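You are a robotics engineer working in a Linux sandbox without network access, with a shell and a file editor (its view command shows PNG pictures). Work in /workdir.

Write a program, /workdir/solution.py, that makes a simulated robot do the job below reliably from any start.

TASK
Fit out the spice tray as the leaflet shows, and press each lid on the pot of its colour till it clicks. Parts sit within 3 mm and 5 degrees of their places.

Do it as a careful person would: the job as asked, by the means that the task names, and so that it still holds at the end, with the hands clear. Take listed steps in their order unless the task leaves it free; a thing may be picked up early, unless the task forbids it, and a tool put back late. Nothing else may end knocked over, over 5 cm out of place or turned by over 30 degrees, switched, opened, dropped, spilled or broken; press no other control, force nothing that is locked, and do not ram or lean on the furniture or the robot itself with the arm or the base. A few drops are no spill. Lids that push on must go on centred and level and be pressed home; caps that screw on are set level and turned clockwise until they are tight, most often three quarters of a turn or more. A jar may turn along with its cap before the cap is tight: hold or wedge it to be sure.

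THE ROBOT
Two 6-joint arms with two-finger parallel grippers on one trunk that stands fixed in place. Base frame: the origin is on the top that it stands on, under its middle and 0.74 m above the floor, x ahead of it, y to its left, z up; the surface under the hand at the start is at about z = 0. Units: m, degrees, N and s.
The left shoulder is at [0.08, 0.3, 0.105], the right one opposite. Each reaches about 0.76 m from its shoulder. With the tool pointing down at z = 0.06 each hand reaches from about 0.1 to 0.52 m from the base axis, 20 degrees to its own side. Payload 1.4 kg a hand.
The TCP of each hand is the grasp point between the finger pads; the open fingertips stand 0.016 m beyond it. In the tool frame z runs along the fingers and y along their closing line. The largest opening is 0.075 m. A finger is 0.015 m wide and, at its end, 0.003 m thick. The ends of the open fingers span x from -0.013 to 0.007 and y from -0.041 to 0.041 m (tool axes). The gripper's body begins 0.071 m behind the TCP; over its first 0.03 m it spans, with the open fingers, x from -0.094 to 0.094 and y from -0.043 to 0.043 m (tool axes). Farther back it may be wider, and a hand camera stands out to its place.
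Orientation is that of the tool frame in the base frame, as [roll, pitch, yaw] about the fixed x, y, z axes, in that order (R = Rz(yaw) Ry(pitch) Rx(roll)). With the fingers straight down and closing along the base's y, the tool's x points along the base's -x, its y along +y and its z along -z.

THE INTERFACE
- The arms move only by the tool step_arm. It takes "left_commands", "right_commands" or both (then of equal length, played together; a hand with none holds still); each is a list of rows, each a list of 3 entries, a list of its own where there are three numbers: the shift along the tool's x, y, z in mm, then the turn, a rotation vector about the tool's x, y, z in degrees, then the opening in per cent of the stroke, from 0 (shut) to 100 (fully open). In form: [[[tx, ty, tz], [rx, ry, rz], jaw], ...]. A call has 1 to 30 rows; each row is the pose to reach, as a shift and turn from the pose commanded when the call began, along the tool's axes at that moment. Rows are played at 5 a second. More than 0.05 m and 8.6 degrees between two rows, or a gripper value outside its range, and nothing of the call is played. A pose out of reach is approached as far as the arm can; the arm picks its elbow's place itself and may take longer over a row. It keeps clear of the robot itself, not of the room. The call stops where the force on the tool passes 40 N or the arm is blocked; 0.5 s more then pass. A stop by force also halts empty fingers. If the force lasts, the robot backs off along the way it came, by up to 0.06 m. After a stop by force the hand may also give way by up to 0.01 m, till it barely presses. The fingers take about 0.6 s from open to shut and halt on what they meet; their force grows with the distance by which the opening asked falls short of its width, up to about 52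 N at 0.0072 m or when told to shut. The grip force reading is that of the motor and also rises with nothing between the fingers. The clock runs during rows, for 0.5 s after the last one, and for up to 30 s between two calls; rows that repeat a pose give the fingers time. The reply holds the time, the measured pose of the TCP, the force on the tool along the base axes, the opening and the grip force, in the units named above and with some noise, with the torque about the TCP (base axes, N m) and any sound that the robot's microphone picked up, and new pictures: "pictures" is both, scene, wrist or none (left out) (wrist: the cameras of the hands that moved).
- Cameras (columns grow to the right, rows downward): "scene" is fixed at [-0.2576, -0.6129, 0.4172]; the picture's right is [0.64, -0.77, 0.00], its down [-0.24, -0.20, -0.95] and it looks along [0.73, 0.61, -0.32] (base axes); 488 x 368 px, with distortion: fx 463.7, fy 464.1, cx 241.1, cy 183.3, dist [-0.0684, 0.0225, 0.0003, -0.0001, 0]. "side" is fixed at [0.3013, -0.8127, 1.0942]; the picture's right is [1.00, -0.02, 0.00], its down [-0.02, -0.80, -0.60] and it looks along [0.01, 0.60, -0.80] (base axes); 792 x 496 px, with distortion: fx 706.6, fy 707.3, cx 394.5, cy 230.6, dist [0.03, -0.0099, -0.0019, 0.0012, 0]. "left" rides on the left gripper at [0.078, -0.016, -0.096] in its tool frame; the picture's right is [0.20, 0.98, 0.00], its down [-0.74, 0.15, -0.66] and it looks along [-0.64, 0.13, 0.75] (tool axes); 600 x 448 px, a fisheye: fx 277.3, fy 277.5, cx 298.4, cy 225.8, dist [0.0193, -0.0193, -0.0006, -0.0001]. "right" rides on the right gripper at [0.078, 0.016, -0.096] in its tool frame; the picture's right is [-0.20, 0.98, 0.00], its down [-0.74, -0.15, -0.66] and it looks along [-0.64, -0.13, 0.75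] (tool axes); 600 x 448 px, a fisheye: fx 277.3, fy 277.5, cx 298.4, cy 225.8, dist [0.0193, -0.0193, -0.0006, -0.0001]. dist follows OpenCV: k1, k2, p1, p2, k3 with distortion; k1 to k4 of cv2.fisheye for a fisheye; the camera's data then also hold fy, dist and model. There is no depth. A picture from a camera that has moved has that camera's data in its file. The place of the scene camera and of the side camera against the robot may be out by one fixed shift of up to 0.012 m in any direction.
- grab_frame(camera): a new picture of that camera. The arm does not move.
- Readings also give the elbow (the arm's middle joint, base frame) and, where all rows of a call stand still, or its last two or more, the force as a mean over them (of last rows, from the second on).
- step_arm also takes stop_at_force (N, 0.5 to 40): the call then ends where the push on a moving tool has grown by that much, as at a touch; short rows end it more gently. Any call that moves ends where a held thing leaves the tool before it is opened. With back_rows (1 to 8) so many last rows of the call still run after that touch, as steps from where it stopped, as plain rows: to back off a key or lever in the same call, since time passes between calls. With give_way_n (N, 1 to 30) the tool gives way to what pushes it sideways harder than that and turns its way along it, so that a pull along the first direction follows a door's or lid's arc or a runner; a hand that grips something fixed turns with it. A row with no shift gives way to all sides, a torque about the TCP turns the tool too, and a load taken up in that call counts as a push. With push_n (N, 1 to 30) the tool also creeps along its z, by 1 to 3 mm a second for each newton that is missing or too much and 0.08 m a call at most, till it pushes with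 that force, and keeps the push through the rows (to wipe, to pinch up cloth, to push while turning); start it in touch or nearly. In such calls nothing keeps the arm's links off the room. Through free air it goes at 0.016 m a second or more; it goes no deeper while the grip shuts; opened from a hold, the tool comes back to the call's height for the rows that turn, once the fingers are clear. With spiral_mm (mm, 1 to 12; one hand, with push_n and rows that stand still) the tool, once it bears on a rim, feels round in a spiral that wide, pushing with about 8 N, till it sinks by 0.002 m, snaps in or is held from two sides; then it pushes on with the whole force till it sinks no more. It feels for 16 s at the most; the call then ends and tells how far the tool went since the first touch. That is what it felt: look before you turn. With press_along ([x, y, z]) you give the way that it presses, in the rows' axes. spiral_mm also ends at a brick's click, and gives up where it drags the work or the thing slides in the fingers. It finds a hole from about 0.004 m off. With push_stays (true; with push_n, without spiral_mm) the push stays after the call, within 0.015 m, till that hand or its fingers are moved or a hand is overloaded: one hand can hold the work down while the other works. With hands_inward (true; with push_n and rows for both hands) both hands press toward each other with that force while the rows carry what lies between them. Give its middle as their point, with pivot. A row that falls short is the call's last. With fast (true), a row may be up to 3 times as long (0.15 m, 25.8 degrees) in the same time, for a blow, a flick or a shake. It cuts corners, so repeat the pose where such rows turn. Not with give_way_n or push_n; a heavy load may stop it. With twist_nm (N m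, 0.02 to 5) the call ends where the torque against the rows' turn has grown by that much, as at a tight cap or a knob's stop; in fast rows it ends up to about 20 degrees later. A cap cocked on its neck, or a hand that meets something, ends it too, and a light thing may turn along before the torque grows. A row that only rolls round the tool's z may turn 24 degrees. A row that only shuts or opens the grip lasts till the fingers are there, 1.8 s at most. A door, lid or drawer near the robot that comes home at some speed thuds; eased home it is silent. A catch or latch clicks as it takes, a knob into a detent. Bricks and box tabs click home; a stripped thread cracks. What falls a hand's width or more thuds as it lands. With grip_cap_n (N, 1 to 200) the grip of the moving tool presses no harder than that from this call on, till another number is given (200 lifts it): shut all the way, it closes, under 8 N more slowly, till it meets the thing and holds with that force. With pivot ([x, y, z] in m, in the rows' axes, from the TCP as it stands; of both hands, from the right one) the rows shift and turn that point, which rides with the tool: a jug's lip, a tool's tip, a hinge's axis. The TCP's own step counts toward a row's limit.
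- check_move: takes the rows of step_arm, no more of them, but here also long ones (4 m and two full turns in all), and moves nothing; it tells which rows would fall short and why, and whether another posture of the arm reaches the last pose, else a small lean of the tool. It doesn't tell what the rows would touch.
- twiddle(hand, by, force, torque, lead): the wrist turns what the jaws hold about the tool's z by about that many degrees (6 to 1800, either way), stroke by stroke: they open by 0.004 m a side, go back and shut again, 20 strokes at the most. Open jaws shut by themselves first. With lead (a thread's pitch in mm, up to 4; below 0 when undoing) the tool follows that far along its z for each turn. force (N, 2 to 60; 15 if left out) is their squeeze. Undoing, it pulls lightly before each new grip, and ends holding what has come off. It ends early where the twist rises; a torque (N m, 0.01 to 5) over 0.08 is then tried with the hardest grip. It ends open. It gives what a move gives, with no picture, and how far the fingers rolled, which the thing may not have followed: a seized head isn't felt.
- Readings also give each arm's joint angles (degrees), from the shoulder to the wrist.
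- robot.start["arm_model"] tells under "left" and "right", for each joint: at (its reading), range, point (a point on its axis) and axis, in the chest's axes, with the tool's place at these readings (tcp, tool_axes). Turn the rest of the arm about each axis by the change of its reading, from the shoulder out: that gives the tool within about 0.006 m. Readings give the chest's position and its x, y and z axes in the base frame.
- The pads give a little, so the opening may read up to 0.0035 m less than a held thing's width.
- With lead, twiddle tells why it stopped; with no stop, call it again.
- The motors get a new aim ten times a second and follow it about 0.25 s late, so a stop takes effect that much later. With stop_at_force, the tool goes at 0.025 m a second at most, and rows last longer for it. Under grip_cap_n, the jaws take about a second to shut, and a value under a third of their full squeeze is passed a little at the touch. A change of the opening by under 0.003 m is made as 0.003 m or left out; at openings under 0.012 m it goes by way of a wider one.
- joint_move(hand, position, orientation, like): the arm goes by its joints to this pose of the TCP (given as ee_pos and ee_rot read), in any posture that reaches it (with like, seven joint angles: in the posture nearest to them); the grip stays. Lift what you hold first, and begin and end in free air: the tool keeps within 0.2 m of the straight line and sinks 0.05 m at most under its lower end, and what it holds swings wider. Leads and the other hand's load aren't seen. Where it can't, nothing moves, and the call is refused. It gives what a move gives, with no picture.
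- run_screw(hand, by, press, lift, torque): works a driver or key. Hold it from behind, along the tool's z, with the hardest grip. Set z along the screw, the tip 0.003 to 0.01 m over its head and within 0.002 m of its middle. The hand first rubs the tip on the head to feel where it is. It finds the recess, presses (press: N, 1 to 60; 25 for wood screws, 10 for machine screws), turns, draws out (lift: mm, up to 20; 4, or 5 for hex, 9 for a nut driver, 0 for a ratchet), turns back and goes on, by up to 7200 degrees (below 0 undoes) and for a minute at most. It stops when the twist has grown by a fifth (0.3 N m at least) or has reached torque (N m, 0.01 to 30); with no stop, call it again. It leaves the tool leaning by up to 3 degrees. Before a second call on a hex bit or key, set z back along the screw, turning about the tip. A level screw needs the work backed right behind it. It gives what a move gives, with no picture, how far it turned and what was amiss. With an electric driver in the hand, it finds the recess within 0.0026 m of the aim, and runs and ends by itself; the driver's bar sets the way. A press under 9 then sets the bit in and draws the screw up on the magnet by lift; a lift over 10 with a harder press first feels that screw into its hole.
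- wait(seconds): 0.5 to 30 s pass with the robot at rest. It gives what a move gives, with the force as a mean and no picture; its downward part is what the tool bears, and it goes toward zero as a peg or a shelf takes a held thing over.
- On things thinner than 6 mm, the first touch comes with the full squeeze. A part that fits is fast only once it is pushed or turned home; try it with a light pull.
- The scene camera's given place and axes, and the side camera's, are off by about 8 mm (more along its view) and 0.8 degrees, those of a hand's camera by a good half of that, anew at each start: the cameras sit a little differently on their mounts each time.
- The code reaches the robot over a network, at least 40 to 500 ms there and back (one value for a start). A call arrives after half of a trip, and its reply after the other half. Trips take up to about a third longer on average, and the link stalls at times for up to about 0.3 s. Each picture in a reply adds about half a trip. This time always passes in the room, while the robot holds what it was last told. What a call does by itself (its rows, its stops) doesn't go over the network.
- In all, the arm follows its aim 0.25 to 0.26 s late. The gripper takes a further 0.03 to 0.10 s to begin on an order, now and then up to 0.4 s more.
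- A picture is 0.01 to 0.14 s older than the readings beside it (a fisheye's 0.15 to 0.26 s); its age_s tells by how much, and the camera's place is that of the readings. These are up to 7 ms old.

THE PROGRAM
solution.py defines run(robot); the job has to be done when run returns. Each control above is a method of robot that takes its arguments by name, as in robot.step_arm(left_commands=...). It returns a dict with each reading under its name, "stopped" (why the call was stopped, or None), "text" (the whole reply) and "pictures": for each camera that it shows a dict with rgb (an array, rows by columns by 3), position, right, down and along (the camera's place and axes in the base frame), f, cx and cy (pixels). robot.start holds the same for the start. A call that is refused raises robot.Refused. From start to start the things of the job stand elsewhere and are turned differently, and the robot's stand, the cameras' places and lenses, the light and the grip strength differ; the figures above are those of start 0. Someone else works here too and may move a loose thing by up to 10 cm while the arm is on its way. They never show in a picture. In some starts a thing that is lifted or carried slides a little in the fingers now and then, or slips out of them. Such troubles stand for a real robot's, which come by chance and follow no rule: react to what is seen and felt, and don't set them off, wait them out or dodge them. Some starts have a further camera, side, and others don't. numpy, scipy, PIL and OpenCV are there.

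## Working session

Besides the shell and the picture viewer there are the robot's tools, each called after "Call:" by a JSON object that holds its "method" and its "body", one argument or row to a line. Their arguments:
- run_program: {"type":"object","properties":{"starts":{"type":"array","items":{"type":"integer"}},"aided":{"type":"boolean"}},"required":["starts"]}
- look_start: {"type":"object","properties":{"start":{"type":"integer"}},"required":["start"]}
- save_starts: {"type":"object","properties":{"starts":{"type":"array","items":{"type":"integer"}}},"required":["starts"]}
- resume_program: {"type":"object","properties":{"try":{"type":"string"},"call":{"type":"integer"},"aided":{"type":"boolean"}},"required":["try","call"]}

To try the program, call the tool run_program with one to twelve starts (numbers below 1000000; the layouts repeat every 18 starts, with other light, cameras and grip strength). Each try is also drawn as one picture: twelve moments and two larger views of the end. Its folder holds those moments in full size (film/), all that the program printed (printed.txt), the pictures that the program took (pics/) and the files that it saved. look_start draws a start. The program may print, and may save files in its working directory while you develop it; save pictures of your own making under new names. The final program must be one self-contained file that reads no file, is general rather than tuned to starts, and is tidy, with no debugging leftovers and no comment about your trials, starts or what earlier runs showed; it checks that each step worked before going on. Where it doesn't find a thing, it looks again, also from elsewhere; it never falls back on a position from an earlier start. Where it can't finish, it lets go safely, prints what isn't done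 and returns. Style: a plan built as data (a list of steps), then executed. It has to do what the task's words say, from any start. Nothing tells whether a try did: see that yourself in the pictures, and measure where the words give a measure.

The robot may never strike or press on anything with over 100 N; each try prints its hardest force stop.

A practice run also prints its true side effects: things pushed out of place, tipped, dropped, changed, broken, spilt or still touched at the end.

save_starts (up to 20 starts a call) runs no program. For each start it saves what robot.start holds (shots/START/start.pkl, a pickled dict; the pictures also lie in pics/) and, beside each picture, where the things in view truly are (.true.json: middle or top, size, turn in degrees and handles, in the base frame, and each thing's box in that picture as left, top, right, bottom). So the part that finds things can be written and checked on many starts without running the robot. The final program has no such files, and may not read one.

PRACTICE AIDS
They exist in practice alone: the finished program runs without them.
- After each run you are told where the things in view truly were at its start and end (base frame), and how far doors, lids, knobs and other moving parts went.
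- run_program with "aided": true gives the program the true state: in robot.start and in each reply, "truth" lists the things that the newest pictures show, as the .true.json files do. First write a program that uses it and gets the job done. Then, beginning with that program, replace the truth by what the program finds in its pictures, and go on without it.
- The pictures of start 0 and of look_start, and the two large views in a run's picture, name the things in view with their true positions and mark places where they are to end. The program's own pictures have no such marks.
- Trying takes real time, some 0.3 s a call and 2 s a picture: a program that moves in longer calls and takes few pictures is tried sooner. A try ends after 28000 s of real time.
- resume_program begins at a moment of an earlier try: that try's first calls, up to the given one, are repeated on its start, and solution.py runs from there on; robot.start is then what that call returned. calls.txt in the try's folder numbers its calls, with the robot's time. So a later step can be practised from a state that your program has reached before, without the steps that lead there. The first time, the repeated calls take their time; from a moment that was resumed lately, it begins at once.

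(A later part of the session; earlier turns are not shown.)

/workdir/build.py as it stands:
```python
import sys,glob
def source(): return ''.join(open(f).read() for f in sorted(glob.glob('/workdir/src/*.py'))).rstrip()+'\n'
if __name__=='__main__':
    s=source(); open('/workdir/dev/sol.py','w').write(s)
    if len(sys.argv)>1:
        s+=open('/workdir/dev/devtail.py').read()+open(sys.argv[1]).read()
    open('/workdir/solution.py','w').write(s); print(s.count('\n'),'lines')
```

Call:
{"method": "run_program", "body": {
  "starts": [103,104,105,106,107,108,109,110]
}}

```text
start 103: the program ran to its end; ended at 1084 s after 566 calls; force stops 0; side effects: none; picture: runs/042_start103/film.png
truly, at the start (base frame, m): spice tray middle [0.313, -0.003, 0.018], turned -87.0 degrees; long divider middle [0.396, 0.255, 0.032], turned -90.0 degrees; short divider middle [0.353, 0.255, 0.032], turned -90.0 degrees; short divider middle [0.439, 0.255, 0.032], turned -90.0 degrees; red spice pot middle [0.202, -0.274, 0.029], turned 100.0 degrees; yellow spice pot middle [0.371, -0.409, 0.022], turned 180.0 degrees; green spice pot middle [0.165, -0.2, 0.022], turned -85.0 degrees; blue spice pot middle [0.482, -0.331, 0.022], turned -94.0 degrees; orange spice pot middle [0.283, -0.203, 0.039], turned 31.0 degrees; black spice pot middle [0.4, -0.245, 0.039], turned -72.0 degrees; red pot lid middle [0.339, 0.148, 0.03], turned 5.0 degrees; yellow pot lid middle [0.291, 0.261, 0.03], turned 119.0 degrees; green pot lid middle [0.441, 0.123, 0.021], turned 134.0 degrees; blue pot lid middle [0.316, 0.359, 0.03], turned 141.0 degrees; orange pot lid middle [0.386, 0.386, 0.022], turned -171.0 degrees; black pot lid middle [0.182, 0.238, 0.03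], turned -83.0 degrees
truly, at the end (base frame, m): spice tray middle [0.313, -0.003, 0.018], turned -87.0 degrees; long divider middle [0.313, -0.003, 0.022], turned -87.0 degrees; short divider middle [0.315, -0.031, 0.022], turned 3.0 degrees; short divider middle [0.312, 0.025, 0.022], turned 3.0 degrees; red spice pot middle [0.337, 0.054, 0.029], turned -75.0 degrees; yellow spice pot middle [0.342, -0.002, 0.029], turned -136.0 degrees; green spice pot middle [0.345, -0.057, 0.029], turned 11.0 degrees; blue spice pot middle [0.281, 0.052, 0.029], turned -112.0 degrees; orange spice pot middle [0.285, -0.005, 0.029], turned 142.0 degrees; black spice pot middle [0.289, -0.061, 0.029], turned -57.0 degrees; red pot lid middle [0.337, 0.054, 0.056], turned 40.0 degrees; yellow pot lid middle [0.342, -0.002, 0.056], turned 85.0 degrees; green pot lid middle [0.345, -0.057, 0.056], turned 79.0 degrees; blue pot lid middle [0.281, 0.052, 0.056], turned 77.0 degrees; orange pot lid middle [0.285, -0.005, 0.056], turned 49.0 degrees; black pot lid middle [0.289, -0.061, 0.056], turned -23.0 degrees
setback: the yellow pot is not where it was
all steps are done

start 104: the program ran to its end; ended at 1287 s after 656 calls; force stops 0; side effects: none; picture: runs/042_start104/film.png
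truly, at the start (base frame, m): spice tray middle [0.348, -0.09, 0.018], turned -90.0 degrees; long divider middle [0.446, 0.155, 0.032], turned -90.0 degrees; short divider middle [0.403, 0.155, 0.032], turned -90.0 degrees; short divider middle [0.489, 0.155, 0.032], turned -90.0 degrees; red spice pot middle [0.29, -0.388, 0.039], turned -140.0 degrees; yellow spice pot middle [0.36, -0.509, 0.022], turned -179.0 degrees; green spice pot middle [0.268, -0.24, 0.039], turned 56.0 degrees; blue spice pot middle [0.457, -0.29, 0.021], turned 124.0 degrees; orange spice pot middle [0.355, -0.223, 0.039], turned 11.0 degrees; black spice pot middle [0.174, -0.32, 0.022], turned -74.0 degrees; red pot lid middle [0.316, 0.049, 0.03], turned -24.0 degrees; yellow pot lid middle [0.24, 0.05, 0.03], turned 139.0 degrees; green pot lid middle [0.338, 0.155, 0.03], turned -90.0 degrees; blue pot lid middle [0.38, 0.264, 0.03], turned 58.0 degrees; orange pot lid middle [0.216, 0.262, 0.021], turned 136.0 degrees; black pot lid middle [0.262, 0.155, 0.03], turned -90.0 degrees
truly, at the end (base frame, m): spice tray middle [0.355, -0.093, 0.018], turned -91.0 degrees; long divider middle [0.355, -0.093, 0.022], turned -91.0 degrees; short divider middle [0.355, -0.121, 0.022], turned 179.0 degrees; short divider middle [0.356, -0.065, 0.022], turned -1.0 degrees; red spice pot middle [0.384, -0.038, 0.029], turned -72.0 degrees; yellow spice pot middle [0.384, -0.093, 0.029], turned -131.0 degrees; green spice pot middle [0.383, -0.151, 0.029], turned 73.0 degrees; blue spice pot middle [0.328, -0.039, 0.029], turned 159.0 degrees; orange spice pot middle [0.328, -0.094, 0.029], turned 30.0 degrees; black spice pot middle [0.327, -0.149, 0.029], turned -145.0 degrees;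 red pot lid middle [0.384, -0.038, 0.056], turned -37.0 degrees; yellow pot lid middle [0.384, -0.093, 0.056], turned 106.0 degrees; green pot lid middle [0.383, -0.151, 0.056], turned -87.0 degrees; blue pot lid middle [0.328, -0.039, 0.056], turned 16.0 degrees; orange pot lid middle [0.328, -0.094, 0.056], turned 126.0 degrees; black pot lid middle [0.327, -0.149, 0.056], turned -129.0 degrees
setback: the right arm was stopped: stopped in row 11 (right hand): the held thing left the tool; the commanded pose is now the measured one
all steps are done

start 105: the program ran to its end; ended at 1081 s after 601 calls; force stops 0; side effects: none; picture: runs/042_start105/film.png
truly, at the start (base frame, m): spice tray middle [0.331, -0.037, 0.018], turned -89.0 degrees; long divider middle [0.446, 0.205, 0.032], turned -90.0 degrees; short divider middle [0.403, 0.205, 0.032], turned -90.0 degrees; short divider middle [0.489, 0.205, 0.032], turned -90.0 degrees; red spice pot middle [0.244, -0.257, 0.039], turned 1.0 degrees; yellow spice pot middle [0.452, -0.159, 0.021], turned -174.0 degrees; green spice pot middle [0.172, -0.343, 0.022], turned 91.0 degrees; blue spice pot middle [0.514, -0.343, 0.021], turned -169.0 degrees; orange spice pot middle [0.31, -0.291, 0.039], turned -89.0 degrees; black spice pot middle [0.399, -0.235, 0.039], turned 83.0 degrees; red pot lid middle [0.252, 0.095, 0.03], turned 2.0 degrees; yellow pot lid middle [0.482, 0.047, 0.012], turned 117.0 degrees; green pot lid middle [0.338, 0.205, 0.03], turned -90.0 degrees; blue pot lid middle [0.243, 0.298, 0.03], turned 145.0 degrees; orange pot lid middle [0.403, 0.306, 0.03], turned 21.0 degrees; black pot lid middle [0.213, 0.192, 0.02], turned -148.0 degrees
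truly, at the end (base frame, m): spice tray middle [0.332, -0.037, 0.018], turned -89.0 degrees; long divider middle [0.332, -0.037, 0.022], turned -89.0 degrees; short divider middle [0.332, -0.065, 0.022], turned 1.0 degrees; short divider middle [0.332, -0.009, 0.022], turned 1.0 degrees; red spice pot middle [0.359, 0.019, 0.029], turned 41.0 degrees; yellow spice pot middle [0.36, -0.036, 0.029], turned -139.0 degrees; green spice pot middle [0.36, -0.093, 0.029], turned -170.0 degrees; blue spice pot middle [0.303, 0.018, 0.029], turned -122.0 degrees; orange spice pot middle [0.303, -0.038, 0.029], turned 50.0 degrees; black spice pot middle [0.306, -0.094, 0.029], turned 88.0 degrees; red pot lid middle [0.359, 0.019, 0.056], turned -21.0 degrees; yellow pot lid middle [0.36, -0.036, 0.056], turned 97.0 degrees; green pot lid middle [0.36, -0.093, 0.056], turned -123.0 degrees; blue pot lid middle [0.303, 0.018, 0.056], turned 19.0 degrees; orange pot lid middle [0.303, -0.038, 0.056], turned -28.0 degrees; black pot lid middle [0.306, -0.094, 0.056], turned -90.0 degrees
setback: the black lid does not go on its pot
all steps are done

start 106: the program ran to its end; ended at 1118 s after 683 calls; force stops 0; side effects: none; picture: runs/042_start106/film.png
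truly, at the start (base frame, m): spice tray middle [0.369, -0.115, 0.018], turned 12.0 degrees; long divider middle [0.446, 0.155, 0.032], turned -90.0 degrees; short divider middle [0.403, 0.155, 0.032], turned -90.0 degrees; short divider middle [0.489, 0.155, 0.032], turned -90.0 degrees; red spice pot middle [0.23, -0.344, 0.021], turned 164.0 degrees; yellow spice pot middle [0.461, -0.435, 0.039], turned -164.0 degrees; green spice pot middle [0.456, -0.349, 0.039], turned 161.0 degrees; blue spice pot middle [0.355, -0.438, 0.039], turned -140.0 degrees; orange spice pot middle [0.421, -0.256, 0.039], turned 83.0 degrees; black spice pot middle [0.385, -0.338, 0.039], turned 2.0 degrees; red pot lid middle [0.488, 0.053, 0.03], turned -83.0 degrees; yellow pot lid middle [0.262, 0.079, 0.03], turned -90.0 degrees; green pot lid middle [0.328, 0.015, 0.016], turned -28.0 degrees; blue pot lid middle [0.338, 0.231, 0.03], turned -90.0 degrees; orange pot lid middle [0.263, 0.268, 0.03], turned -80.0 degrees; black pot lid middle [0.262, 0.155, 0.03], turned -90.0 degrees
truly, at the end (base frame, m): spice tray middle [0.361, -0.118, 0.018], turned 13.0 degrees; long divider middle [0.361, -0.118, 0.022], turned 13.0 degrees; short divider middle [0.388, -0.112, 0.022], turned -77.0 degrees; short divider middle [0.334, -0.125, 0.022], turned -77.0 degrees; red spice pot middle [0.301, -0.104, 0.029], turned -152.0 degrees; yellow spice pot middle [0.354, -0.09, 0.029], turned -114.0 degrees; green spice pot middle [0.409, -0.078, 0.029], turned -131.0 degrees; blue spice pot middle [0.314, -0.158, 0.029], turned -139.0 degrees; orange spice pot middle [0.368, -0.144, 0.029], turned 45.0 degrees; black spice pot middle [0.421, -0.134, 0.029], turned 95.0 degrees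; red pot lid middle [0.301, -0.104, 0.056], turned -105.0 degrees; yellow pot lid middle [0.354, -0.09, 0.056], turned -121.0 degrees; green pot lid middle [0.409, -0.078, 0.056], turned -56.0 degrees; blue pot lid middle [0.314, -0.158, 0.056], turned -127.0 degrees; orange pot lid middle [0.368, -0.144, 0.056], turned -155.0 degrees; black pot lid middle [0.421, -0.134, 0.056], turned -140.0 degrees
setback: the long divider does not find its grooves
setback: the long divider does not find its grooves
setback: the long divider does not find its grooves
all steps are done

start 107: the program ran to its end; ended at 1428 s after 612 calls; force stops 0; side effects: none; picture: runs/042_start107/film.png
truly, at the start (base frame, m): spice tray middle [0.348, 0.06, 0.018], turned -90.0 degrees; long divider middle [0.446, 0.305, 0.032], turned -90.0 degrees; short divider middle [0.403, 0.305, 0.032], turned -90.0 degrees; short divider middle [0.489, 0.305, 0.032], turned -90.0 degrees; red spice pot middle [0.413, -0.176, 0.039], turned -171.0 degrees; yellow spice pot middle [0.55, -0.165, 0.022], turned -84.0 degrees; green spice pot middle [0.356, -0.077, 0.039], turned 104.0 degrees; blue spice pot middle [0.382, -0.253, 0.039], turned -113.0 degrees; orange spice pot middle [0.484, -0.003, 0.022], turned 3.0 degrees; black spice pot middle [0.27, -0.18, 0.028], turned -179.0 degrees; red pot lid middle [0.319, 0.189, 0.03], turned -173.0 degrees; yellow pot lid middle [0.216, 0.187, 0.021], turned 139.0 degrees; green pot lid middle [0.338, 0.305, 0.03], turned -90.0 degrees; blue pot lid middle [0.328, 0.436, 0.022], turned 74.0 degrees; orange pot lid middle [0.249, 0.403, 0.03], turned -12.0 degrees; black pot lid middle [0.241, 0.278, 0.03],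 turned -66.0 degrees
truly, at the end (base frame, m): spice tray middle [0.348, 0.06, 0.018], turned -90.0 degrees; long divider middle [0.348, 0.06, 0.022], turned 90.0 degrees; short divider middle [0.349, 0.032, 0.022], turned 0.0 degrees; short divider middle [0.348, 0.087, 0.022], turned -180.0 degrees; red spice pot middle [0.375, 0.116, 0.029], turned -130.0 degrees; yellow spice pot middle [0.376, 0.06, 0.029], turned -99.0 degrees; green spice pot middle [0.376, 0.003, 0.029], turned 110.0 degrees; blue spice pot middle [0.321, 0.117, 0.029], turned -57.0 degrees; orange spice pot middle [0.32, 0.059, 0.029], turned -131.0 degrees; black spice pot middle [0.32, 0.003, 0.029], turned 162.0 degrees; red pot lid middle [0.375, 0.116, 0.056], turned 176.0 degrees; yellow pot lid middle [0.376, 0.06, 0.056], turned -150.0 degrees; green pot lid middle [0.376, 0.003, 0.056], turned -143.0 degrees; blue pot lid middle [0.321, 0.117, 0.056], turned -19.0 degrees; orange pot lid middle [0.32, 0.059, 0.056], turned -81.0 degrees; black pot lid middle [0.32, 0.003, 0.056], turned -112.0 degrees
setback: the long divider is not in sight
all steps are done

start 108: the program ran to its end; ended at 962 s after 489 calls; force stops 0; side effects: none; picture: runs/042_start108/film.png
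truly, at the start (base frame, m): spice tray middle [0.348, -0.04, 0.018], turned -90.0 degrees; long divider middle [0.446, 0.205, 0.032], turned -90.0 degrees; short divider middle [0.403, 0.205, 0.032], turned -90.0 degrees; short divider middle [0.489, 0.205, 0.032], turned -90.0 degrees; red spice pot middle [0.332, -0.187, 0.039], turned 176.0 degrees; yellow spice pot middle [0.489, -0.358, 0.039], turned 177.0 degrees; green spice pot middle [0.235, -0.241, 0.021], turned 114.0 degrees; blue spice pot middle [0.347, -0.399, 0.039], turned 8.0 degrees; orange spice pot middle [0.3, -0.338, 0.039], turned 162.0 degrees; black spice pot middle [0.373, -0.248, 0.039], turned -83.0 degrees; red pot lid middle [0.348, 0.091, 0.03], turned 81.0 degrees; yellow pot lid middle [0.231, 0.095, 0.03], turned 169.0 degrees; green pot lid middle [0.465, 0.056, 0.012], turned -142.0 degrees; blue pot lid middle [0.369, 0.311, 0.03], turned -132.0 degrees; orange pot lid middle [0.27, 0.297, 0.03], turned -104.0 degrees; black pot lid middle [0.236, 0.217, 0.03], turned 63.0 degrees
truly, at the end (base frame, m): spice tray middle [0.349, -0.04, 0.018], turned -90.0 degrees; long divider middle [0.35, -0.04, 0.022], turned -90.0 degrees; short divider middle [0.35, -0.068, 0.022], turned 0.0 degrees; short divider middle [0.35, -0.012, 0.022], turned 0.0 degrees; red spice pot middle [0.377, 0.016, 0.029], turned -162.0 degrees; yellow spice pot middle [0.379, -0.04, 0.029], turned -122.0 degrees; green spice pot middle [0.376, -0.096, 0.029], turned 149.0 degrees; blue spice pot middle [0.323, 0.017, 0.029], turned 70.0 degrees; orange spice pot middle [0.321, -0.039, 0.029], turned -152.0 degrees; black spice pot middle [0.321, -0.094, 0.029], turned -71.0 degrees; red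 pot lid middle [0.377, 0.016, 0.056], turned 68.0 degrees; yellow pot lid middle [0.379, -0.04, 0.056], turned 144.0 degrees; green pot lid middle [0.376, -0.096, 0.056], turned -126.0 degrees; blue pot lid middle [0.323, 0.017, 0.056], turned -162.0 degrees; orange pot lid middle [0.321, -0.039, 0.056], turned -156.0 degrees; black pot lid middle [0.321, -0.094, 0.056], turned 4.0 degrees
all steps are done

start 109: the program ran to its end; ended at 1319 s after 680 calls; force stops 0; side effects: none; picture: runs/042_start109/film.png
truly, at the start (base frame, m): spice tray middle [0.419, -0.005, 0.018], turned -15.0 degrees; long divider middle [0.446, 0.255, 0.032], turned -90.0 degrees; short divider middle [0.403, 0.255, 0.032], turned -90.0 degrees; short divider middle [0.489, 0.255, 0.032], turned -90.0 degrees; red spice pot middle [0.227, -0.216, 0.028], turned -65.0 degrees; yellow spice pot middle [0.511, -0.314, 0.021], turned -117.0 degrees; green spice pot middle [0.23, -0.13, 0.028], turned 162.0 degrees; blue spice pot middle [0.371, -0.329, 0.039], turned 9.0 degrees; orange spice pot middle [0.427, -0.217, 0.039], turned 141.0 degrees; black spice pot middle [0.329, -0.233, 0.039], turned -117.0 degrees; red pot lid middle [0.295, 0.124, 0.021], turned 5.0 degrees; yellow pot lid middle [0.398, 0.161, 0.03], turned 3.0 degrees; green pot lid middle [0.214, 0.137, 0.02], turned -73.0 degrees; blue pot lid middle [0.338, 0.331, 0.03], turned -90.0 degrees; orange pot lid middle [0.253, 0.367, 0.03], turned 14.0 degrees; black pot lid middle [0.274, 0.266, 0.03], turned 73.0 degrees
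truly, at the end (base frame, m): spice tray middle [0.42, -0.002, 0.018], turned -14.0 degrees; long divider middle [0.419, -0.002, 0.022], turned -14.0 degrees; short divider middle [0.392, 0.005, 0.022], turned -104.0 degrees; short divider middle [0.446, -0.009, 0.022], turned -104.0 degrees; red spice pot middle [0.373, 0.04, 0.029], turned 92.0 degrees; yellow spice pot middle [0.426, 0.026, 0.029], turned -87.0 degrees; green spice pot middle [0.479, 0.012, 0.029], turned -104.0 degrees; blue spice pot middle [0.359, -0.014, 0.029], turned 135.0 degrees; orange spice pot middle [0.413, -0.029, 0.029], turned 151.0 degrees; black spice pot middle [0.467, -0.043, 0.029], turned -97.0 degrees; red pot lid middle [0.373, 0.04, 0.056], turned 92.0 degrees; yellow pot lid middle [0.426, 0.026, 0.056], turned -14.0 degrees; green pot lid middle [0.479, 0.012, 0.056], turned 28.0 degrees; blue pot lid middle [0.359, -0.014, 0.056], turned -135.0 degrees; orange pot lid middle [0.413, -0.029, 0.056], turned -86.0 degrees; black pot lid middle [0.467, -0.043, 0.056], turned 4.0 degrees
setback: the short divider does not find its grooves
setback: the short divider does not find its grooves
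setback: the short divider does not find its grooves
all steps are done

start 110: the program ran to its end; ended at 1371 s after 599 calls; force stops 0; side effects: none; picture: runs/042_start110/film.png
truly, at the start (base frame, m): spice tray middle [0.332, -0.039, 0.018], turned -95.0 degrees; long divider middle [0.446, 0.205, 0.032], turned -90.0 degrees; short divider middle [0.403, 0.205, 0.032], turned -90.0 degrees; short divider middle [0.489, 0.205, 0.032], turned -90.0 degrees; red spice pot middle [0.288, -0.29, 0.039], turned 123.0 degrees; yellow spice pot middle [0.393, -0.463, 0.022], turned -175.0 degrees; green spice pot middle [0.468, -0.131, 0.021], turned -150.0 degrees; blue spice pot middle [0.288, -0.364, 0.039], turned 38.0 degrees; orange spice pot middle [0.389, -0.242, 0.039], turned -136.0 degrees; black spice pot middle [0.462, -0.291, 0.039], turned -81.0 degrees; red pot lid middle [0.405, 0.096, 0.03], turned -91.0 degrees; yellow pot lid middle [0.302, 0.11, 0.03], turned 17.0 degrees; green pot lid middle [0.289, 0.182, 0.03], turned 89.0 degrees; blue pot lid middle [0.338, 0.281, 0.03], turned -90.0 degrees; orange pot lid middle [0.251, 0.337, 0.021], turned -36.0 degrees; black pot lid middle [0.231, 0.225, 0.03], turned -90.0 degrees
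truly, at the end (base frame, m): spice tray middle [0.331, -0.039, 0.018], turned -95.0 degrees; long divider middle [0.331, -0.039, 0.022], turned -95.0 degrees; short divider middle [0.329, -0.067, 0.022], turned -5.0 degrees; short divider middle [0.334, -0.012, 0.022], turned -5.0 degrees; red spice pot middle [0.363, 0.014, 0.029], turned 180.0 degrees; yellow spice pot middle [0.359, -0.042, 0.029], turned 178.0 degrees; green spice pot middle [0.353, -0.097, 0.029], turned -135.0 degrees; blue spice pot middle [0.307, 0.019, 0.029], turned -177.0 degrees; orange spice pot middle [0.302, -0.037, 0.029], turned -98.0 degrees; black spice pot middle [0.298, -0.092, 0.029], turned -4.0 degrees; red pot lid middle [0.363, 0.014, 0.056], turned -44.0 degrees; yellow pot lid middle [0.359, -0.042, 0.056], turned 12.0 degrees; green pot lid middle [0.353, -0.097, 0.056], turned 73.0 degrees; blue pot lid middle [0.307, 0.019, 0.056], turned -147.0 degrees; orange pot lid middle [0.302, -0.037, 0.056], turned -137.0 degrees; black pot lid middle [0.298, -0.093, 0.056], turned -37.0 degrees
setback: the black lid does not go on its pot
all steps are done
```

```bash
cd /workdir && cat dev/chk.py && python dev/chk.py "103: 313 -3 -87 337 54 342 -2 345 -57 281 52 285 -5 289 -61" "104: 355 -93 -91 384 -38 384 -93 383 -151 328 -39 328 -94 327 -149" "105: 332 -37 -89 359 19 360 -36 360 -93 303 18 303 -38 306 -94" "106: 361 -118 13 301 -104 354 -90 409 -78 314 -158 368 -144 421 -134" "107: 348 60 -90 375 116 376 60 376 3 321 117 320 59 320 3" "108: 349 -40 -90 377 16 379 -40 376 -96 323 17 321 -39 321 -94" "109: 420 -2 -14 373 40 426 26 479 12 359 -14 413 -29 467 -43" "110: 331 -39 -95 363 14 359 -42 353 -97 307 19 302 -37 298 -92"
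```

```text
# usage: python dev/chk.py "48: 273 -36 -1  217 -6 272 -8 329 -8 216 -63 272 -64 328 -65" ...   (tray x y yaw; red yellow green blue orange black)
import sys, numpy as np
P=np.array([(-56,28),(0,28),(56,28),(-56,-28),(0,-28),(56,-28)])
for a in sys.argv[1:]:
    s,r=a.split(':'); v=np.array(r.split(),float); c,yaw,p=v[:2],np.radians(v[2]),v[3:].reshape(-1,2)
    R=np.array([[np.cos(yaw),-np.sin(yaw)],[np.sin(yaw),np.cos(yaw)]]); l=(p-c)@R
    sg=min((1,-1),key=lambda k:np.abs(l-k*P).sum()); e=np.linalg.norm(l-sg*P,axis=1)
    print(s,'sign',sg,'errors',e.round(1),'max %.1f'%e.max())
103 sign 1 errors [1.1 1.1 1.2 1.2 0.5 1.2] max 1.2
104 sign 1 errors [0.5 1.1 1.8 2.5 1.8 1.1] max 2.5
105 sign 1 errors [0.5 0.5 1.1 0.5 1.1 1.1] max 1.1
106 sign 1 errors [1.1 1.  0.3 1.3 1.5 1.6] max 1.6
107 sign 1 errors [1.  0.  1.  1.4 1.  1. ] max 1.4
108 sign 1 errors [0.  2.  1.  2.2 1.  2. ] max 2.2
109 sign 1 errors [1.4 1.1 2.1 1.6 0.3 0.6] max 2.1
110 sign 1 errors [0.8 0.6 1.  1.  1.2 0.4] max 1.2
```

```bash
cd /workdir && grep -n "CORNERS\|SETBACK\|checkpoint s[1-6]$\|plan long\|plan short" runs/042_start106/dev.txt | cut -c1-150 | head -90
```

```text
23:[21 t0] plan long divider ('left', np.float64(4.3))
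36:[32 t0] CORNERS near [-8.93 -0.98 23.03] far [-10.42  -1.65   4.78]
41:[35 t0] CORNERS near [-9.1  -0.47 13.39] far [-9.42 -1.12 -8.5 ]
46:[37 t0] CORNERS near [ 0.49  0.18 13.32] far [  0.27   0.25 -10.2 ]
51:[39 t0] CORNERS near [0.51 0.03 9.55] far [ 0.36  0.34 -6.4 ]
56:[41 t0] CORNERS near [ 0.55 -0.39  9.56] far [ 0.41  0.34 -6.67]
61:[43 t0] CORNERS near [ 0.55 -0.36  9.52] far [ 0.41  0.32 -6.6 ]
66:[45 t0] CORNERS near [ 0.57 -0.37  9.56] far [ 0.43  0.39 -6.63]
71:[47 t0] CORNERS near [ 0.57 -0.36  9.53] far [ 0.43  0.35 -6.61]
76:[49 t0] CORNERS near [ 0.65 -0.41  9.05] far [ 0.54  0.35 -6.63]
81:[51 t0] CORNERS near [ 0.64 -0.33  9.06] far [ 0.52  0.4  -6.61]
86:[53 t0] CORNERS near [ 0.67 -0.32  9.03] far [ 0.55  0.41 -6.63]
91:[55 t0] CORNERS near [ 0.63 -0.4   8.9 ] far [ 0.52  0.4  -6.6 ]
96:[57 t0] CORNERS near [ 0.63 -0.43  8.95] far [ 0.52  0.41 -6.65]
101:[59 t0] CORNERS near [ 0.6  -0.38  8.88] far [ 0.5   0.42 -6.67]
106:[61 t0] CORNERS near [ 0.62 -0.4   8.85] far [ 0.52  0.4  -6.64]
111:[63 t0] CORNERS near [ 0.6  -0.38  8.77] far [ 0.5   0.41 -6.63]
116:[65 t0] CORNERS near [ 0.59 -0.4   8.76] far [ 0.49  0.38 -6.7 ]
121:[67 t0] CORNERS near [ 0.6  -0.45  8.72] far [ 0.51  0.31 -6.68]
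126:[69 t0] CORNERS near [ 0.59 -0.39  8.66] far [ 0.51  0.38 -6.85]
127:[69 t0] SETBACK the long divider does not find its grooves
137:[79 t0] CORNERS near [-11.69  -0.27  20.29] far [-12.89   0.1    1.32]
142:[82 t0] CORNERS near [-7.81 -1.03 10.42] far [ -7.78  -2.32 -11.13]
147:[84 t0] CORNERS near [-2.   -0.91 19.25] far [-3.06 -0.32 -3.5 ]
152:[86 t0] CORNERS near [ 0.95  1.64 16.97] far [ 0.25  0.32 -7.41]
157:[88 t0] CORNERS near [ 1.03  0.28 12.36] far [ 0.59  0.47 -1.04]
162:[91 t0] CORNERS near [-6.86  0.84 12.81] far [-7.13 -0.05 -8.74]
167:[93 t0] CORNERS near [-2.96 -1.75 15.56] far [-3.56 -0.79 -6.2 ]
172:[95 t0] CORNERS near [ 0.39  1.7  16.63] far [-0.32 -0.26 -6.3 ]
177:[97 t0] CORNERS near [ 1.   -0.37 11.89] far [ 0.59  0.28 -2.06]
182:[99 t0] CORNERS near [ 0.99 -0.34 11.78] far [ 0.6   0.34 -2.12]
187:[101 t0] CORNERS near [ 0.96 -0.33 11.68] far [ 0.58  0.37 -2.23]
192:[103 t0] CORNERS near [ 0.93 -0.35 11.52] far [ 0.55  0.32 -2.23]
197:[105 t0] CORNERS near [ 1.   -0.35 11.6 ] far [ 0.62  0.38 -2.29]
202:[107 t0] CORNERS near [ 0.99 -0.36 11.54] far [ 0.61  0.35 -2.38]
207:[109 t0] CORNERS near [ 0.98 -0.38 11.47] far [ 0.61  0.35 -2.43]
212:[111 t0] CORNERS near [ 1.   -0.47 11.45] far [ 0.63  0.41 -2.45]
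217:[113 t0] CORNERS near [ 0.96 -0.52 11.34] far [ 0.6   0.36 -2.49]
222:[115 t0] CORNERS near [ 0.97 -0.55 11.27] far [ 0.61  0.33 -2.58]
227:[117 t0] CORNERS near [ 0.97 -0.6  11.23] far [ 0.61  0.3  -2.63]
228:[117 t0] SETBACK the long divider does not find its grooves
238:[127 t0] CORNERS near [-10.79  -1.73  20.17] far [-11.9   -1.35   5.26]
243:[130 t0] CORNERS near [-9.52  0.59 14.63] far [-9.94 -0.45 -8.51]
248:[132 t0] CORNERS near [-2.41 -0.93 20.03] far [-3.55  0.97 -4.19]
253:[134 t0] CORNERS near [ 1.08 -2.68 20.39] far [-0.14  0.3  -3.07]
258:[136 t0] CORNERS near [ 0.7  -1.66 10.1 ] far [ 0.46  0.4  -4.9 ]
263:[138 t0] CORNERS near [ 0.74 -1.66 10.11] far [ 0.5   0.44 -4.95]
268:[140 t0] CORNERS near [ 0.77 -1.69 10.05] far [ 0.54  0.41 -5.05]
273:[142 t0] CORNERS near [ 0.69 -1.7   9.8 ] far [ 0.47  0.42 -5.15]
278:[144 t0] CORNERS near [ 0.69 -1.73  9.7 ] far [ 0.48  0.38 -5.27]
283:[146 t0] CORNERS near [ 0.7  -1.69  9.66] far [ 0.49  0.38 -5.36]
288:[148 t0] CORNERS near [ 0.65 -1.69  9.57] far [ 0.45  0.36 -5.43]
293:[150 t0] CORNERS near [ 0.64 -1.7   9.49] far [ 0.45  0.34 -5.42]
298:[152 t0] CORNERS near [ 0.53 -1.72  8.2 ] far [ 0.44  0.35 -6.65]
303:[154 t0] CORNERS near [ 0.52 -1.7   8.22] far [ 0.44  0.33 -6.65]
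308:[156 t0] CORNERS near [ 0.52 -1.73  8.21] far [ 0.44  0.31 -6.64]
313:[158 t0] CORNERS near [ 0.53 -1.75  8.19] far [ 0.45  0.29 -6.66]
318:[160 t0] CORNERS near [ 0.49 -1.81  8.26] far [ 0.39  0.3  -6.29]
323:[162 t0] CORNERS near [ 0.54 -1.76  8.36] far [ 0.44  0.36 -6.35]
328:[164 t0] CORNERS near [ 0.54 -1.73  8.42] far [ 0.44  0.35 -6.37]
329:[164 t0] SETBACK the long divider does not find its grooves
333:[178 t0] plan long divider ('right', np.float64(0.4))
346:[189 t0] CORNERS near [-7.02  2.18 27.77] far [-9.05  2.12  8.71]
351:[192 t0] CORNERS near [-10.17  -0.88  14.24] far [-10.66  -1.12  -6.05]
356:[194 t0] CORNERS near [-2.48  0.19 17.87] far [-3.26  0.66 -7.55]
361:[196 t0] CORNERS near [ 1.32 -0.72 16.22] far [ 0.74 -0.18 -8.23]
366:[198 t0] CORNERS near [ 0.16 -0.69  3.76] far [  0.6    0.12 -12.86]
371:[200 t0] CORNERS near [-0.48 -0.3  -2.79] far [  0.23  -0.15 -15.9 ]
382:[211 t401] checkpoint s1
385:[212 t0] checkpoint s2
386:[215 t0] plan short divider ('right', np.float64(3.9))
399:[228 t0] CORNERS near [-12.16   0.41  27.9 ] far [-15.2    0.54   9.03]
404:[231 t0] CORNERS near [-7.44  0.47 16.76] far [-8.59  0.62 -4.56]
409:[233 t0] CORNERS near [-2.63  2.15 17.08] far [-3.71  1.91 -7.09]
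414:[235 t0] CORNERS near [ 0.07  0.09 12.16] far [ -0.07   0.33 -11.01]
419:[237 t0] CORNERS near [0.02 0.49 2.35] far [  0.46   0.25 -10.36]
424:[239 t0] CORNERS near [-1.15  0.04 -3.71] far [ -0.32  -0.31 -14.27]
430:[246 t457] checkpoint s3
433:[247 t0] checkpoint s4
434:[250 t0] plan short divider ('left', np.float64(2.6))
447:[259 t0] CORNERS near [-8.92  0.21 28.77] far [-11.68   0.68  13.91]
452:[262 t0] CORNERS near [-7.1  -0.75 15.93] far [-8.   -1.12 -7.25]
457:[264 t0] CORNERS near [-3.16  0.73 15.52] far [-3.87  0.32 -9.24]
462:[266 t0] CORNERS near [ 0.55 -0.97 14.33] far [  0.07  -0.47 -10.11]
467:[268 t0] CORNERS near [-0.65 -0.68  0.57] far [  0.15  -0.26 -13.6 ]
472:[270 t0] CORNERS near [-0.66  0.64 -4.88] far [  0.37  -0.65 -16.25]
478:[277 t510] checkpoint s5
481:[278 t0] checkpoint s6
```

```bash
cd /workdir && sed -n '23,62p' runs/042_start106/dev.txt | cut -c1-170; echo; grep -n "CORNERS\|SETBACK\|checkpoint s[1-6]$\|plan long\|plan short" runs/042_start109/dev.txt | cut -c1-150 | awk 'NR>9' | awk 'NR<14 || NR%3==0' | head -50
```

```text
[21 t0] plan long divider ('left', np.float64(4.3))
[22 t84] confirm long divider l moved [-2.9  1.  -1.6  0.5 -1.1  0.1] z 16.8 tilt 1.1 [0.88 0.52]
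[23 t85] confirm long divider l moved [-0.1  0.1 -0.7  0.1  0.5  0.1] z 16.2 tilt 0.7 [0.84 0.46]
[26 t88] grasp miss [ 0.37 -0.   -0.25  0.   -0.04 -0.  ] width 0.0031 55.8
[27 t90] load long divider l moved [-0.3  0.  -0.3  0.   0.3  0. ] z 47.3 tilt 0.2 [0.9]
[27 t90] put 2.477844435105723
[29 t100] tray tray l moved [-2.1  1.6  0.7 -0.2 -0.1 -0.2] z 0.7 tilt 0.2 [0.86]
[29 t100] load long divider l moved [-0. -0.  0. -0.  0. -0.] z 50.1 tilt 0.4 [0.87]
[29 t100] measure [-2.52  3.07 41.39  0.15  0.21  0.39] F [ 1.5 -0.4  0.6]
[31 t106] tray tray l moved [ 0.1 -0.1  0.1  0.2 -0.   0.1] z 0.8 tilt 0.2 [0.87]
[32 t0] witness tray r moved [ 1.5 -0.7 -3.4 -0.1  0.5  0.2] z -2.6 tilt 0.4 [0.82]
[32 t0] load long divider l moved [-0.6 -0.1  1.6  0.  -0.2  0. ] z 50.7 tilt 6.3 [0.69]
[32 t0] measure [-9.42 -1.32 41.91 -0.42  6.13 -0.2 ] F [-0.4  0.2  0. ]
[32 t0] CORNERS near [-8.93 -0.98 23.03] far [-10.42  -1.65   4.78]
[34 t110] tray tray l moved [-0.3 -0.5  0.1  0.  -0.   0. ] z 0.9 tilt 0.2 [0.87]
[35 t0] witness tray r moved [ 2.   0.2 -4.  -0.2  0.7  0.3] z -3.0 tilt 0.5 [0.81]
[35 t0] load long divider l moved [ 0.1 -0.  -0.5  0.  -0.1 -0. ] z 39.4 tilt 7.6 [0.74]
[35 t0] measure [-9.8  -0.79 30.45 -0.35  7.35 -0.19] F [ 0.4 -0.2  0.1]
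[35 t0] CORNERS near [-9.1  -0.47 13.39] far [-9.42 -1.12 -8.5 ]
[36 t113] tray tray l moved [-0.3 -0.3  0.2 -0.  -0.  -0.1] z 1.1 tilt 0.2 [0.86]
[37 t0] witness tray r moved [ 2.3  0.4 -4.  -0.1  0.7  0.3] z -2.8 tilt 0.5 [0.78]
[37 t0] load long divider l moved [ 0.   0.1 -0.  -0.   0.   0. ] z 38.7 tilt 8.1 [0.68]
[37 t0] measure [-0.32  0.22 29.56 -0.31  7.91  0.04] F [ 1.2 -0.6  0.5]
[37 t0] CORNERS near [ 0.49  0.18 13.32] far [  0.27   0.25 -10.2 ]
[38 t116] tray tray l moved [-1.9  0.  -0.5 -0.1  0.1  0.1] z 0.7 tilt 0.1 [0.84]
[39 t0] witness tray r moved [ 2.5  0.  -3.6 -0.   0.5  0.3] z -2.9 tilt 0.5 [0.78]
[39 t0] load long divider l moved [-0.  0.  0. -0.  0.  0.] z 38.3 tilt 5.4 [0.75]
[39 t0] measure [ 0.14  0.18 29.58  0.08  5.35  0.1 ] F [ 0.3  0.4 -0.6]
[39 t0] CORNERS near [0.51 0.03 9.55] far [ 0.36  0.34 -6.4 ]
[40 t118] tray tray l moved [-0.3 -0.1  0.1  0.   0.1 -0. ] z 0.8 tilt 0.1 [0.87]
[41 t0] witness tray r moved [ 2.6 -0.1 -3.4  0.   0.4  0.3] z -2.6 tilt 0.4 [0.79]
[41 t0] load long divider l moved [ 0. -0. -0. -0. -0.  0.] z 38.3 tilt 5.4 [0.73]
[41 t0] measure [ 0.17 -0.03 29.45  0.1   5.45  0.24] F [-0.1  1.4 -0.3]
[41 t0] CORNERS near [ 0.55 -0.39  9.56] far [ 0.41  0.34 -6.67]
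[42 t121] tray tray l moved [ 0.   0.  -0.1  0.  -0.   0. ] z 0.7 tilt 0.0 [0.85]
[43 t0] witness tray r moved [ 2.6 -0.1 -3.4 -0.1  0.4  0.2] z -2.7 tilt 0.4 [0.78]
[43 t0] load long divider l moved [ 0. -0.  0. -0. -0.  0.] z 38.2 tilt 5.4 [0.74]
[43 t0] measure [ 0.17 -0.02 29.46  0.13  5.41  0.22] F [-0.1  0.5  0.4]
[43 t0] CORNERS near [ 0.55 -0.36  9.52] far [ 0.41  0.32 -6.6 ]
[44 t123] tray tray l moved [ 0.  0. -0. -0.  0. -0.] z 0.7 tilt 0.1 [0.83]

76:[68 t0] plan short divider ('left', np.float64(2.9))
89:[78 t0] CORNERS near [-9.28  1.94 24.84] far [-11.85   1.43   5.31]
94:[81 t0] CORNERS near [-6.86 -0.11 15.68] far [-7.72  0.   -7.37]
99:[83 t0] CORNERS near [ 1.12  0.22 15.05] far [ 0.38  0.06 -7.93]
104:[85 t0] CORNERS near [ 0.74  0.5  11.78] far [ 0.16 -0.3  -2.54]
109:[87 t0] CORNERS near [ 0.72  0.52 11.69] far [ 0.15 -0.29 -2.56]
114:[89 t0] CORNERS near [ 0.71  0.53 11.63] far [ 0.15 -0.27 -2.57]
119:[91 t0] CORNERS near [ 0.69  0.51 11.53] far [ 0.13 -0.3  -2.61]
124:[93 t0] CORNERS near [ 0.7   0.49 11.46] far [ 0.16 -0.28 -2.68]
129:[95 t0] CORNERS near [ 0.67  0.49 11.38] far [ 0.13 -0.29 -2.7 ]
134:[97 t0] CORNERS near [ 0.68  0.4  11.23] far [ 0.16 -0.33 -2.81]
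139:[99 t0] CORNERS near [ 0.63  0.5  11.08] far [ 0.13 -0.24 -2.87]
144:[101 t0] CORNERS near [ 0.65  0.47 10.9 ] far [ 0.16 -0.23 -3.06]
154:[105 t0] CORNERS near [ 0.61  0.55 10.62] far [ 0.17 -0.18 -3.35]
169:[111 t0] CORNERS near [ 0.55  0.66 10.08] far [ 0.16 -0.14 -3.78]
180:[115 t0] SETBACK the short divider does not find its grooves
200:[130 t0] CORNERS near [ 0.85 -0.22 14.51] far [ 0.18  0.02 -7.73]
215:[136 t0] CORNERS near [ 0.53  1.   10.2 ] far [ 0.13 -0.26 -3.88]
230:[142 t0] CORNERS near [0.49 0.96 9.98] far [ 0.12 -0.27 -4.04]
245:[148 t0] CORNERS near [0.49 0.95 9.75] far [ 0.14 -0.29 -4.25]
260:[154 t0] CORNERS near [0.42 1.1  9.14] far [ 0.15 -0.05 -4.84]
275:[160 t0] CORNERS near [0.42 0.84 9.11] far [ 0.15 -0.26 -4.86]
291:[172 t0] CORNERS near [-10.12   2.44  22.73] far [-12.32   2.31   3.68]
306:[179 t0] CORNERS near [ 1.05  0.78 21.95] far [-1.06 -0.12 -2.23]
321:[185 t0] CORNERS near [ 0.71 -0.02 11.55] far [ 0.17 -0.2  -3.03]
336:[191 t0] CORNERS near [ 0.72 -0.05 11.41] far [ 0.19 -0.22 -3.1 ]
351:[197 t0] CORNERS near [ 0.71 -0.06 11.34] far [ 0.19 -0.23 -3.17]
366:[203 t0] CORNERS near [ 0.68 -0.04 11.23] far [ 0.17 -0.22 -3.25]
381:[209 t0] CORNERS near [ 0.66 -0.08 10.98] far [ 0.18 -0.24 -3.33]
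399:[232 t0] CORNERS near [-9.61 -3.21 27.85] far [-12.63  -3.37   9.19]
414:[239 t0] CORNERS near [ 0.61  0.48 13.55] far [  0.23   0.04 -10.13]
429:[245 t0] CORNERS near [-0.38 -0.57 -2.22] far [  0.33   0.13 -13.02]
443:[255 t0] checkpoint s4
463:[273 t0] CORNERS near [-8.88 -0.22 15.34] far [-9.7  -0.14 -7.31]
478:[279 t0] CORNERS near [-0.6  -1.38  3.51] far [ -0.16  -0.27 -10.67]
494:[290 t680] checkpoint s5
```

```bash
cd /workdir && cat dev/off.py | head -60; sed -n '36,42p' runs/042_start106/calls.txt | cut -c1-300
```

```text
"""offline helpers"""
import sys,os; sys.path[:0]=['/workdir','/workdir/dev']; os.chdir('/workdir')
import build; _t='/tmp/sol%d.py'%os.getpid(); open(_t,'w').write(build.source()); os.replace(_t,'/tmp/sol.py'); sys.path.insert(0,'/tmp')
from sol import *
import sol
from tools import *
np.set_printoptions(precision=2,suppress=True,linewidth=180)
class Fake:
    def __init__(s,start): s.start=start
def setup(run,cal=True):
    L=plog(run); rb=Fake(L[0][2]); arms={h:Arm(rb,h) for h in ('left','right')}
    for h,a in arms.items():
        if cal and not calibrate_camera(a,rb.start['pictures'][h]): print('finger fit failed',run,h)
    return L,arms
def view_at(L,arms,i,h=None):
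    r=L[i][2]; h=h or [k for k in r['pictures'] if k in arms][0]; arms[h].reply=r; return View(arms[h],r['pictures'][h])
def all_views(L,arms): return [view_at(L,arms,i,h) for i in range(1,len(L)) for h in arms if h in (L[i][2].get('pictures') or {})]
def make(t):
    n=t['name'].split()
    if n[-1]=='tray': th=make_tray()
    elif n[-1]=='divider': th=make_divider(t['name'])
    elif n[-1]=='pot': th=make_pot(n[0])
    elif n[-1]=='lid': th=make_lid(n[0])
    else: return None
    th.pose=shift(t['centre'])@turn(Z,t['yaw']*DEG)@shift(-th.middle); th.t=t; return th
def overlay(v,items,scale=2,box=None,g=.75):
    a=(255*(np.clip(v.image,0,255)/255)**g).astype(np.uint8); x0,y0,x1,y1=box or (0,0,600,448)
    x0=max(0,x0);y0=max(0,y0)
    a=cv2.resize(a[y0:y1,x0:x1],None,fx=scale,fy=scale,interpolation=cv2.INTER_CUBIC)
    for th,pose in items:
        p,_,_=visible_edges(v,th,pose,[])
        for u in v.project(carry(inverse(v.pose)@pose,p)):
            c=(int(round((u[0]-x0+.5)*scale-.5)),int(round((u[1]-y0+.5)*scale-.5))); cv2.circle(a,c,1 if scale>2 else 0,(0,255,255),-1)
    return a
def around(v,th,pose,r=60):
    u=v.project(origin(inverse(v.pose)@pose@shift(th.middle))); u=np.clip(u,[r,r],[600-r,448-r]).astype(int); return (u[0]-r,u[1]-r,u[0]+r,u[1]+r)
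def mmdeg(s): return np.r_[s[:3]/MM,s[3:]/DEG]
RUNS=['007_start%d'%s for s in (20,21,22,23,24,26,30,31,32,33,34,35)]
_g=sol.__dict__; exec(open('/workdir/dev/devtail.py').read(),_g)
restore=_g['restore']; md=_g['md']; overlay2=_g['overlay']
def fits(run):
    f=open(glob.glob(f'/workdir/runs/{run}*/fits.pk')[0],'rb'); L=[]
    while True:
        try: L.append(pickle.load(f))
        except Exception: return L
def thing_named(n):
    w=n.split(); return make_tray() if n=='tray' else make_divider(n) if w[-1]=='divider' else make_pot(w[0]) if w[-1]=='pot' else make_lid(w[0])
def show_fits(run,calls,scale=2,box=None,cols=2,base=0,out='pics/m.png'):
    """overlay of the logged fits at these calls"""
    L=plog(run); F=fits(run); ims=[]
    ck=sorted(glob.glob(f'/workdir/runs/{run}*/ck_*'))
    bench=_g['_U'](open(ck[0],'rb')).load()[1][0]
    for n in calls:
        fs=[f for f in F if f[0]==n]; r=L[n-base][2]; side=[k for k in r['pictures'] if k in('left','right')][0]
        arm=[a for a in bench.arms if a.side==side][0]; arm.reply=r; arm.load=None; v=View(arm,r['pictures'][side]); items=[]
        for f in fs:
            th=thing_named(f[2]); th.pose=v.pose@inverse(f[4])@f[7]
            if f[1]=='load': arm.load=th
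            items.append(th)
        im=overlay2(v,[(t,t.pose,[o for o in items if o is not t]) for t in items],scale,box)
36 113.3 s step_arm
37 113.7 s grab_frame
38 116.5 s step_arm
39 116.8 s grab_frame
40 118.5 s step_arm
41 118.9 s grab_frame
42 120.6 s step_arm
```

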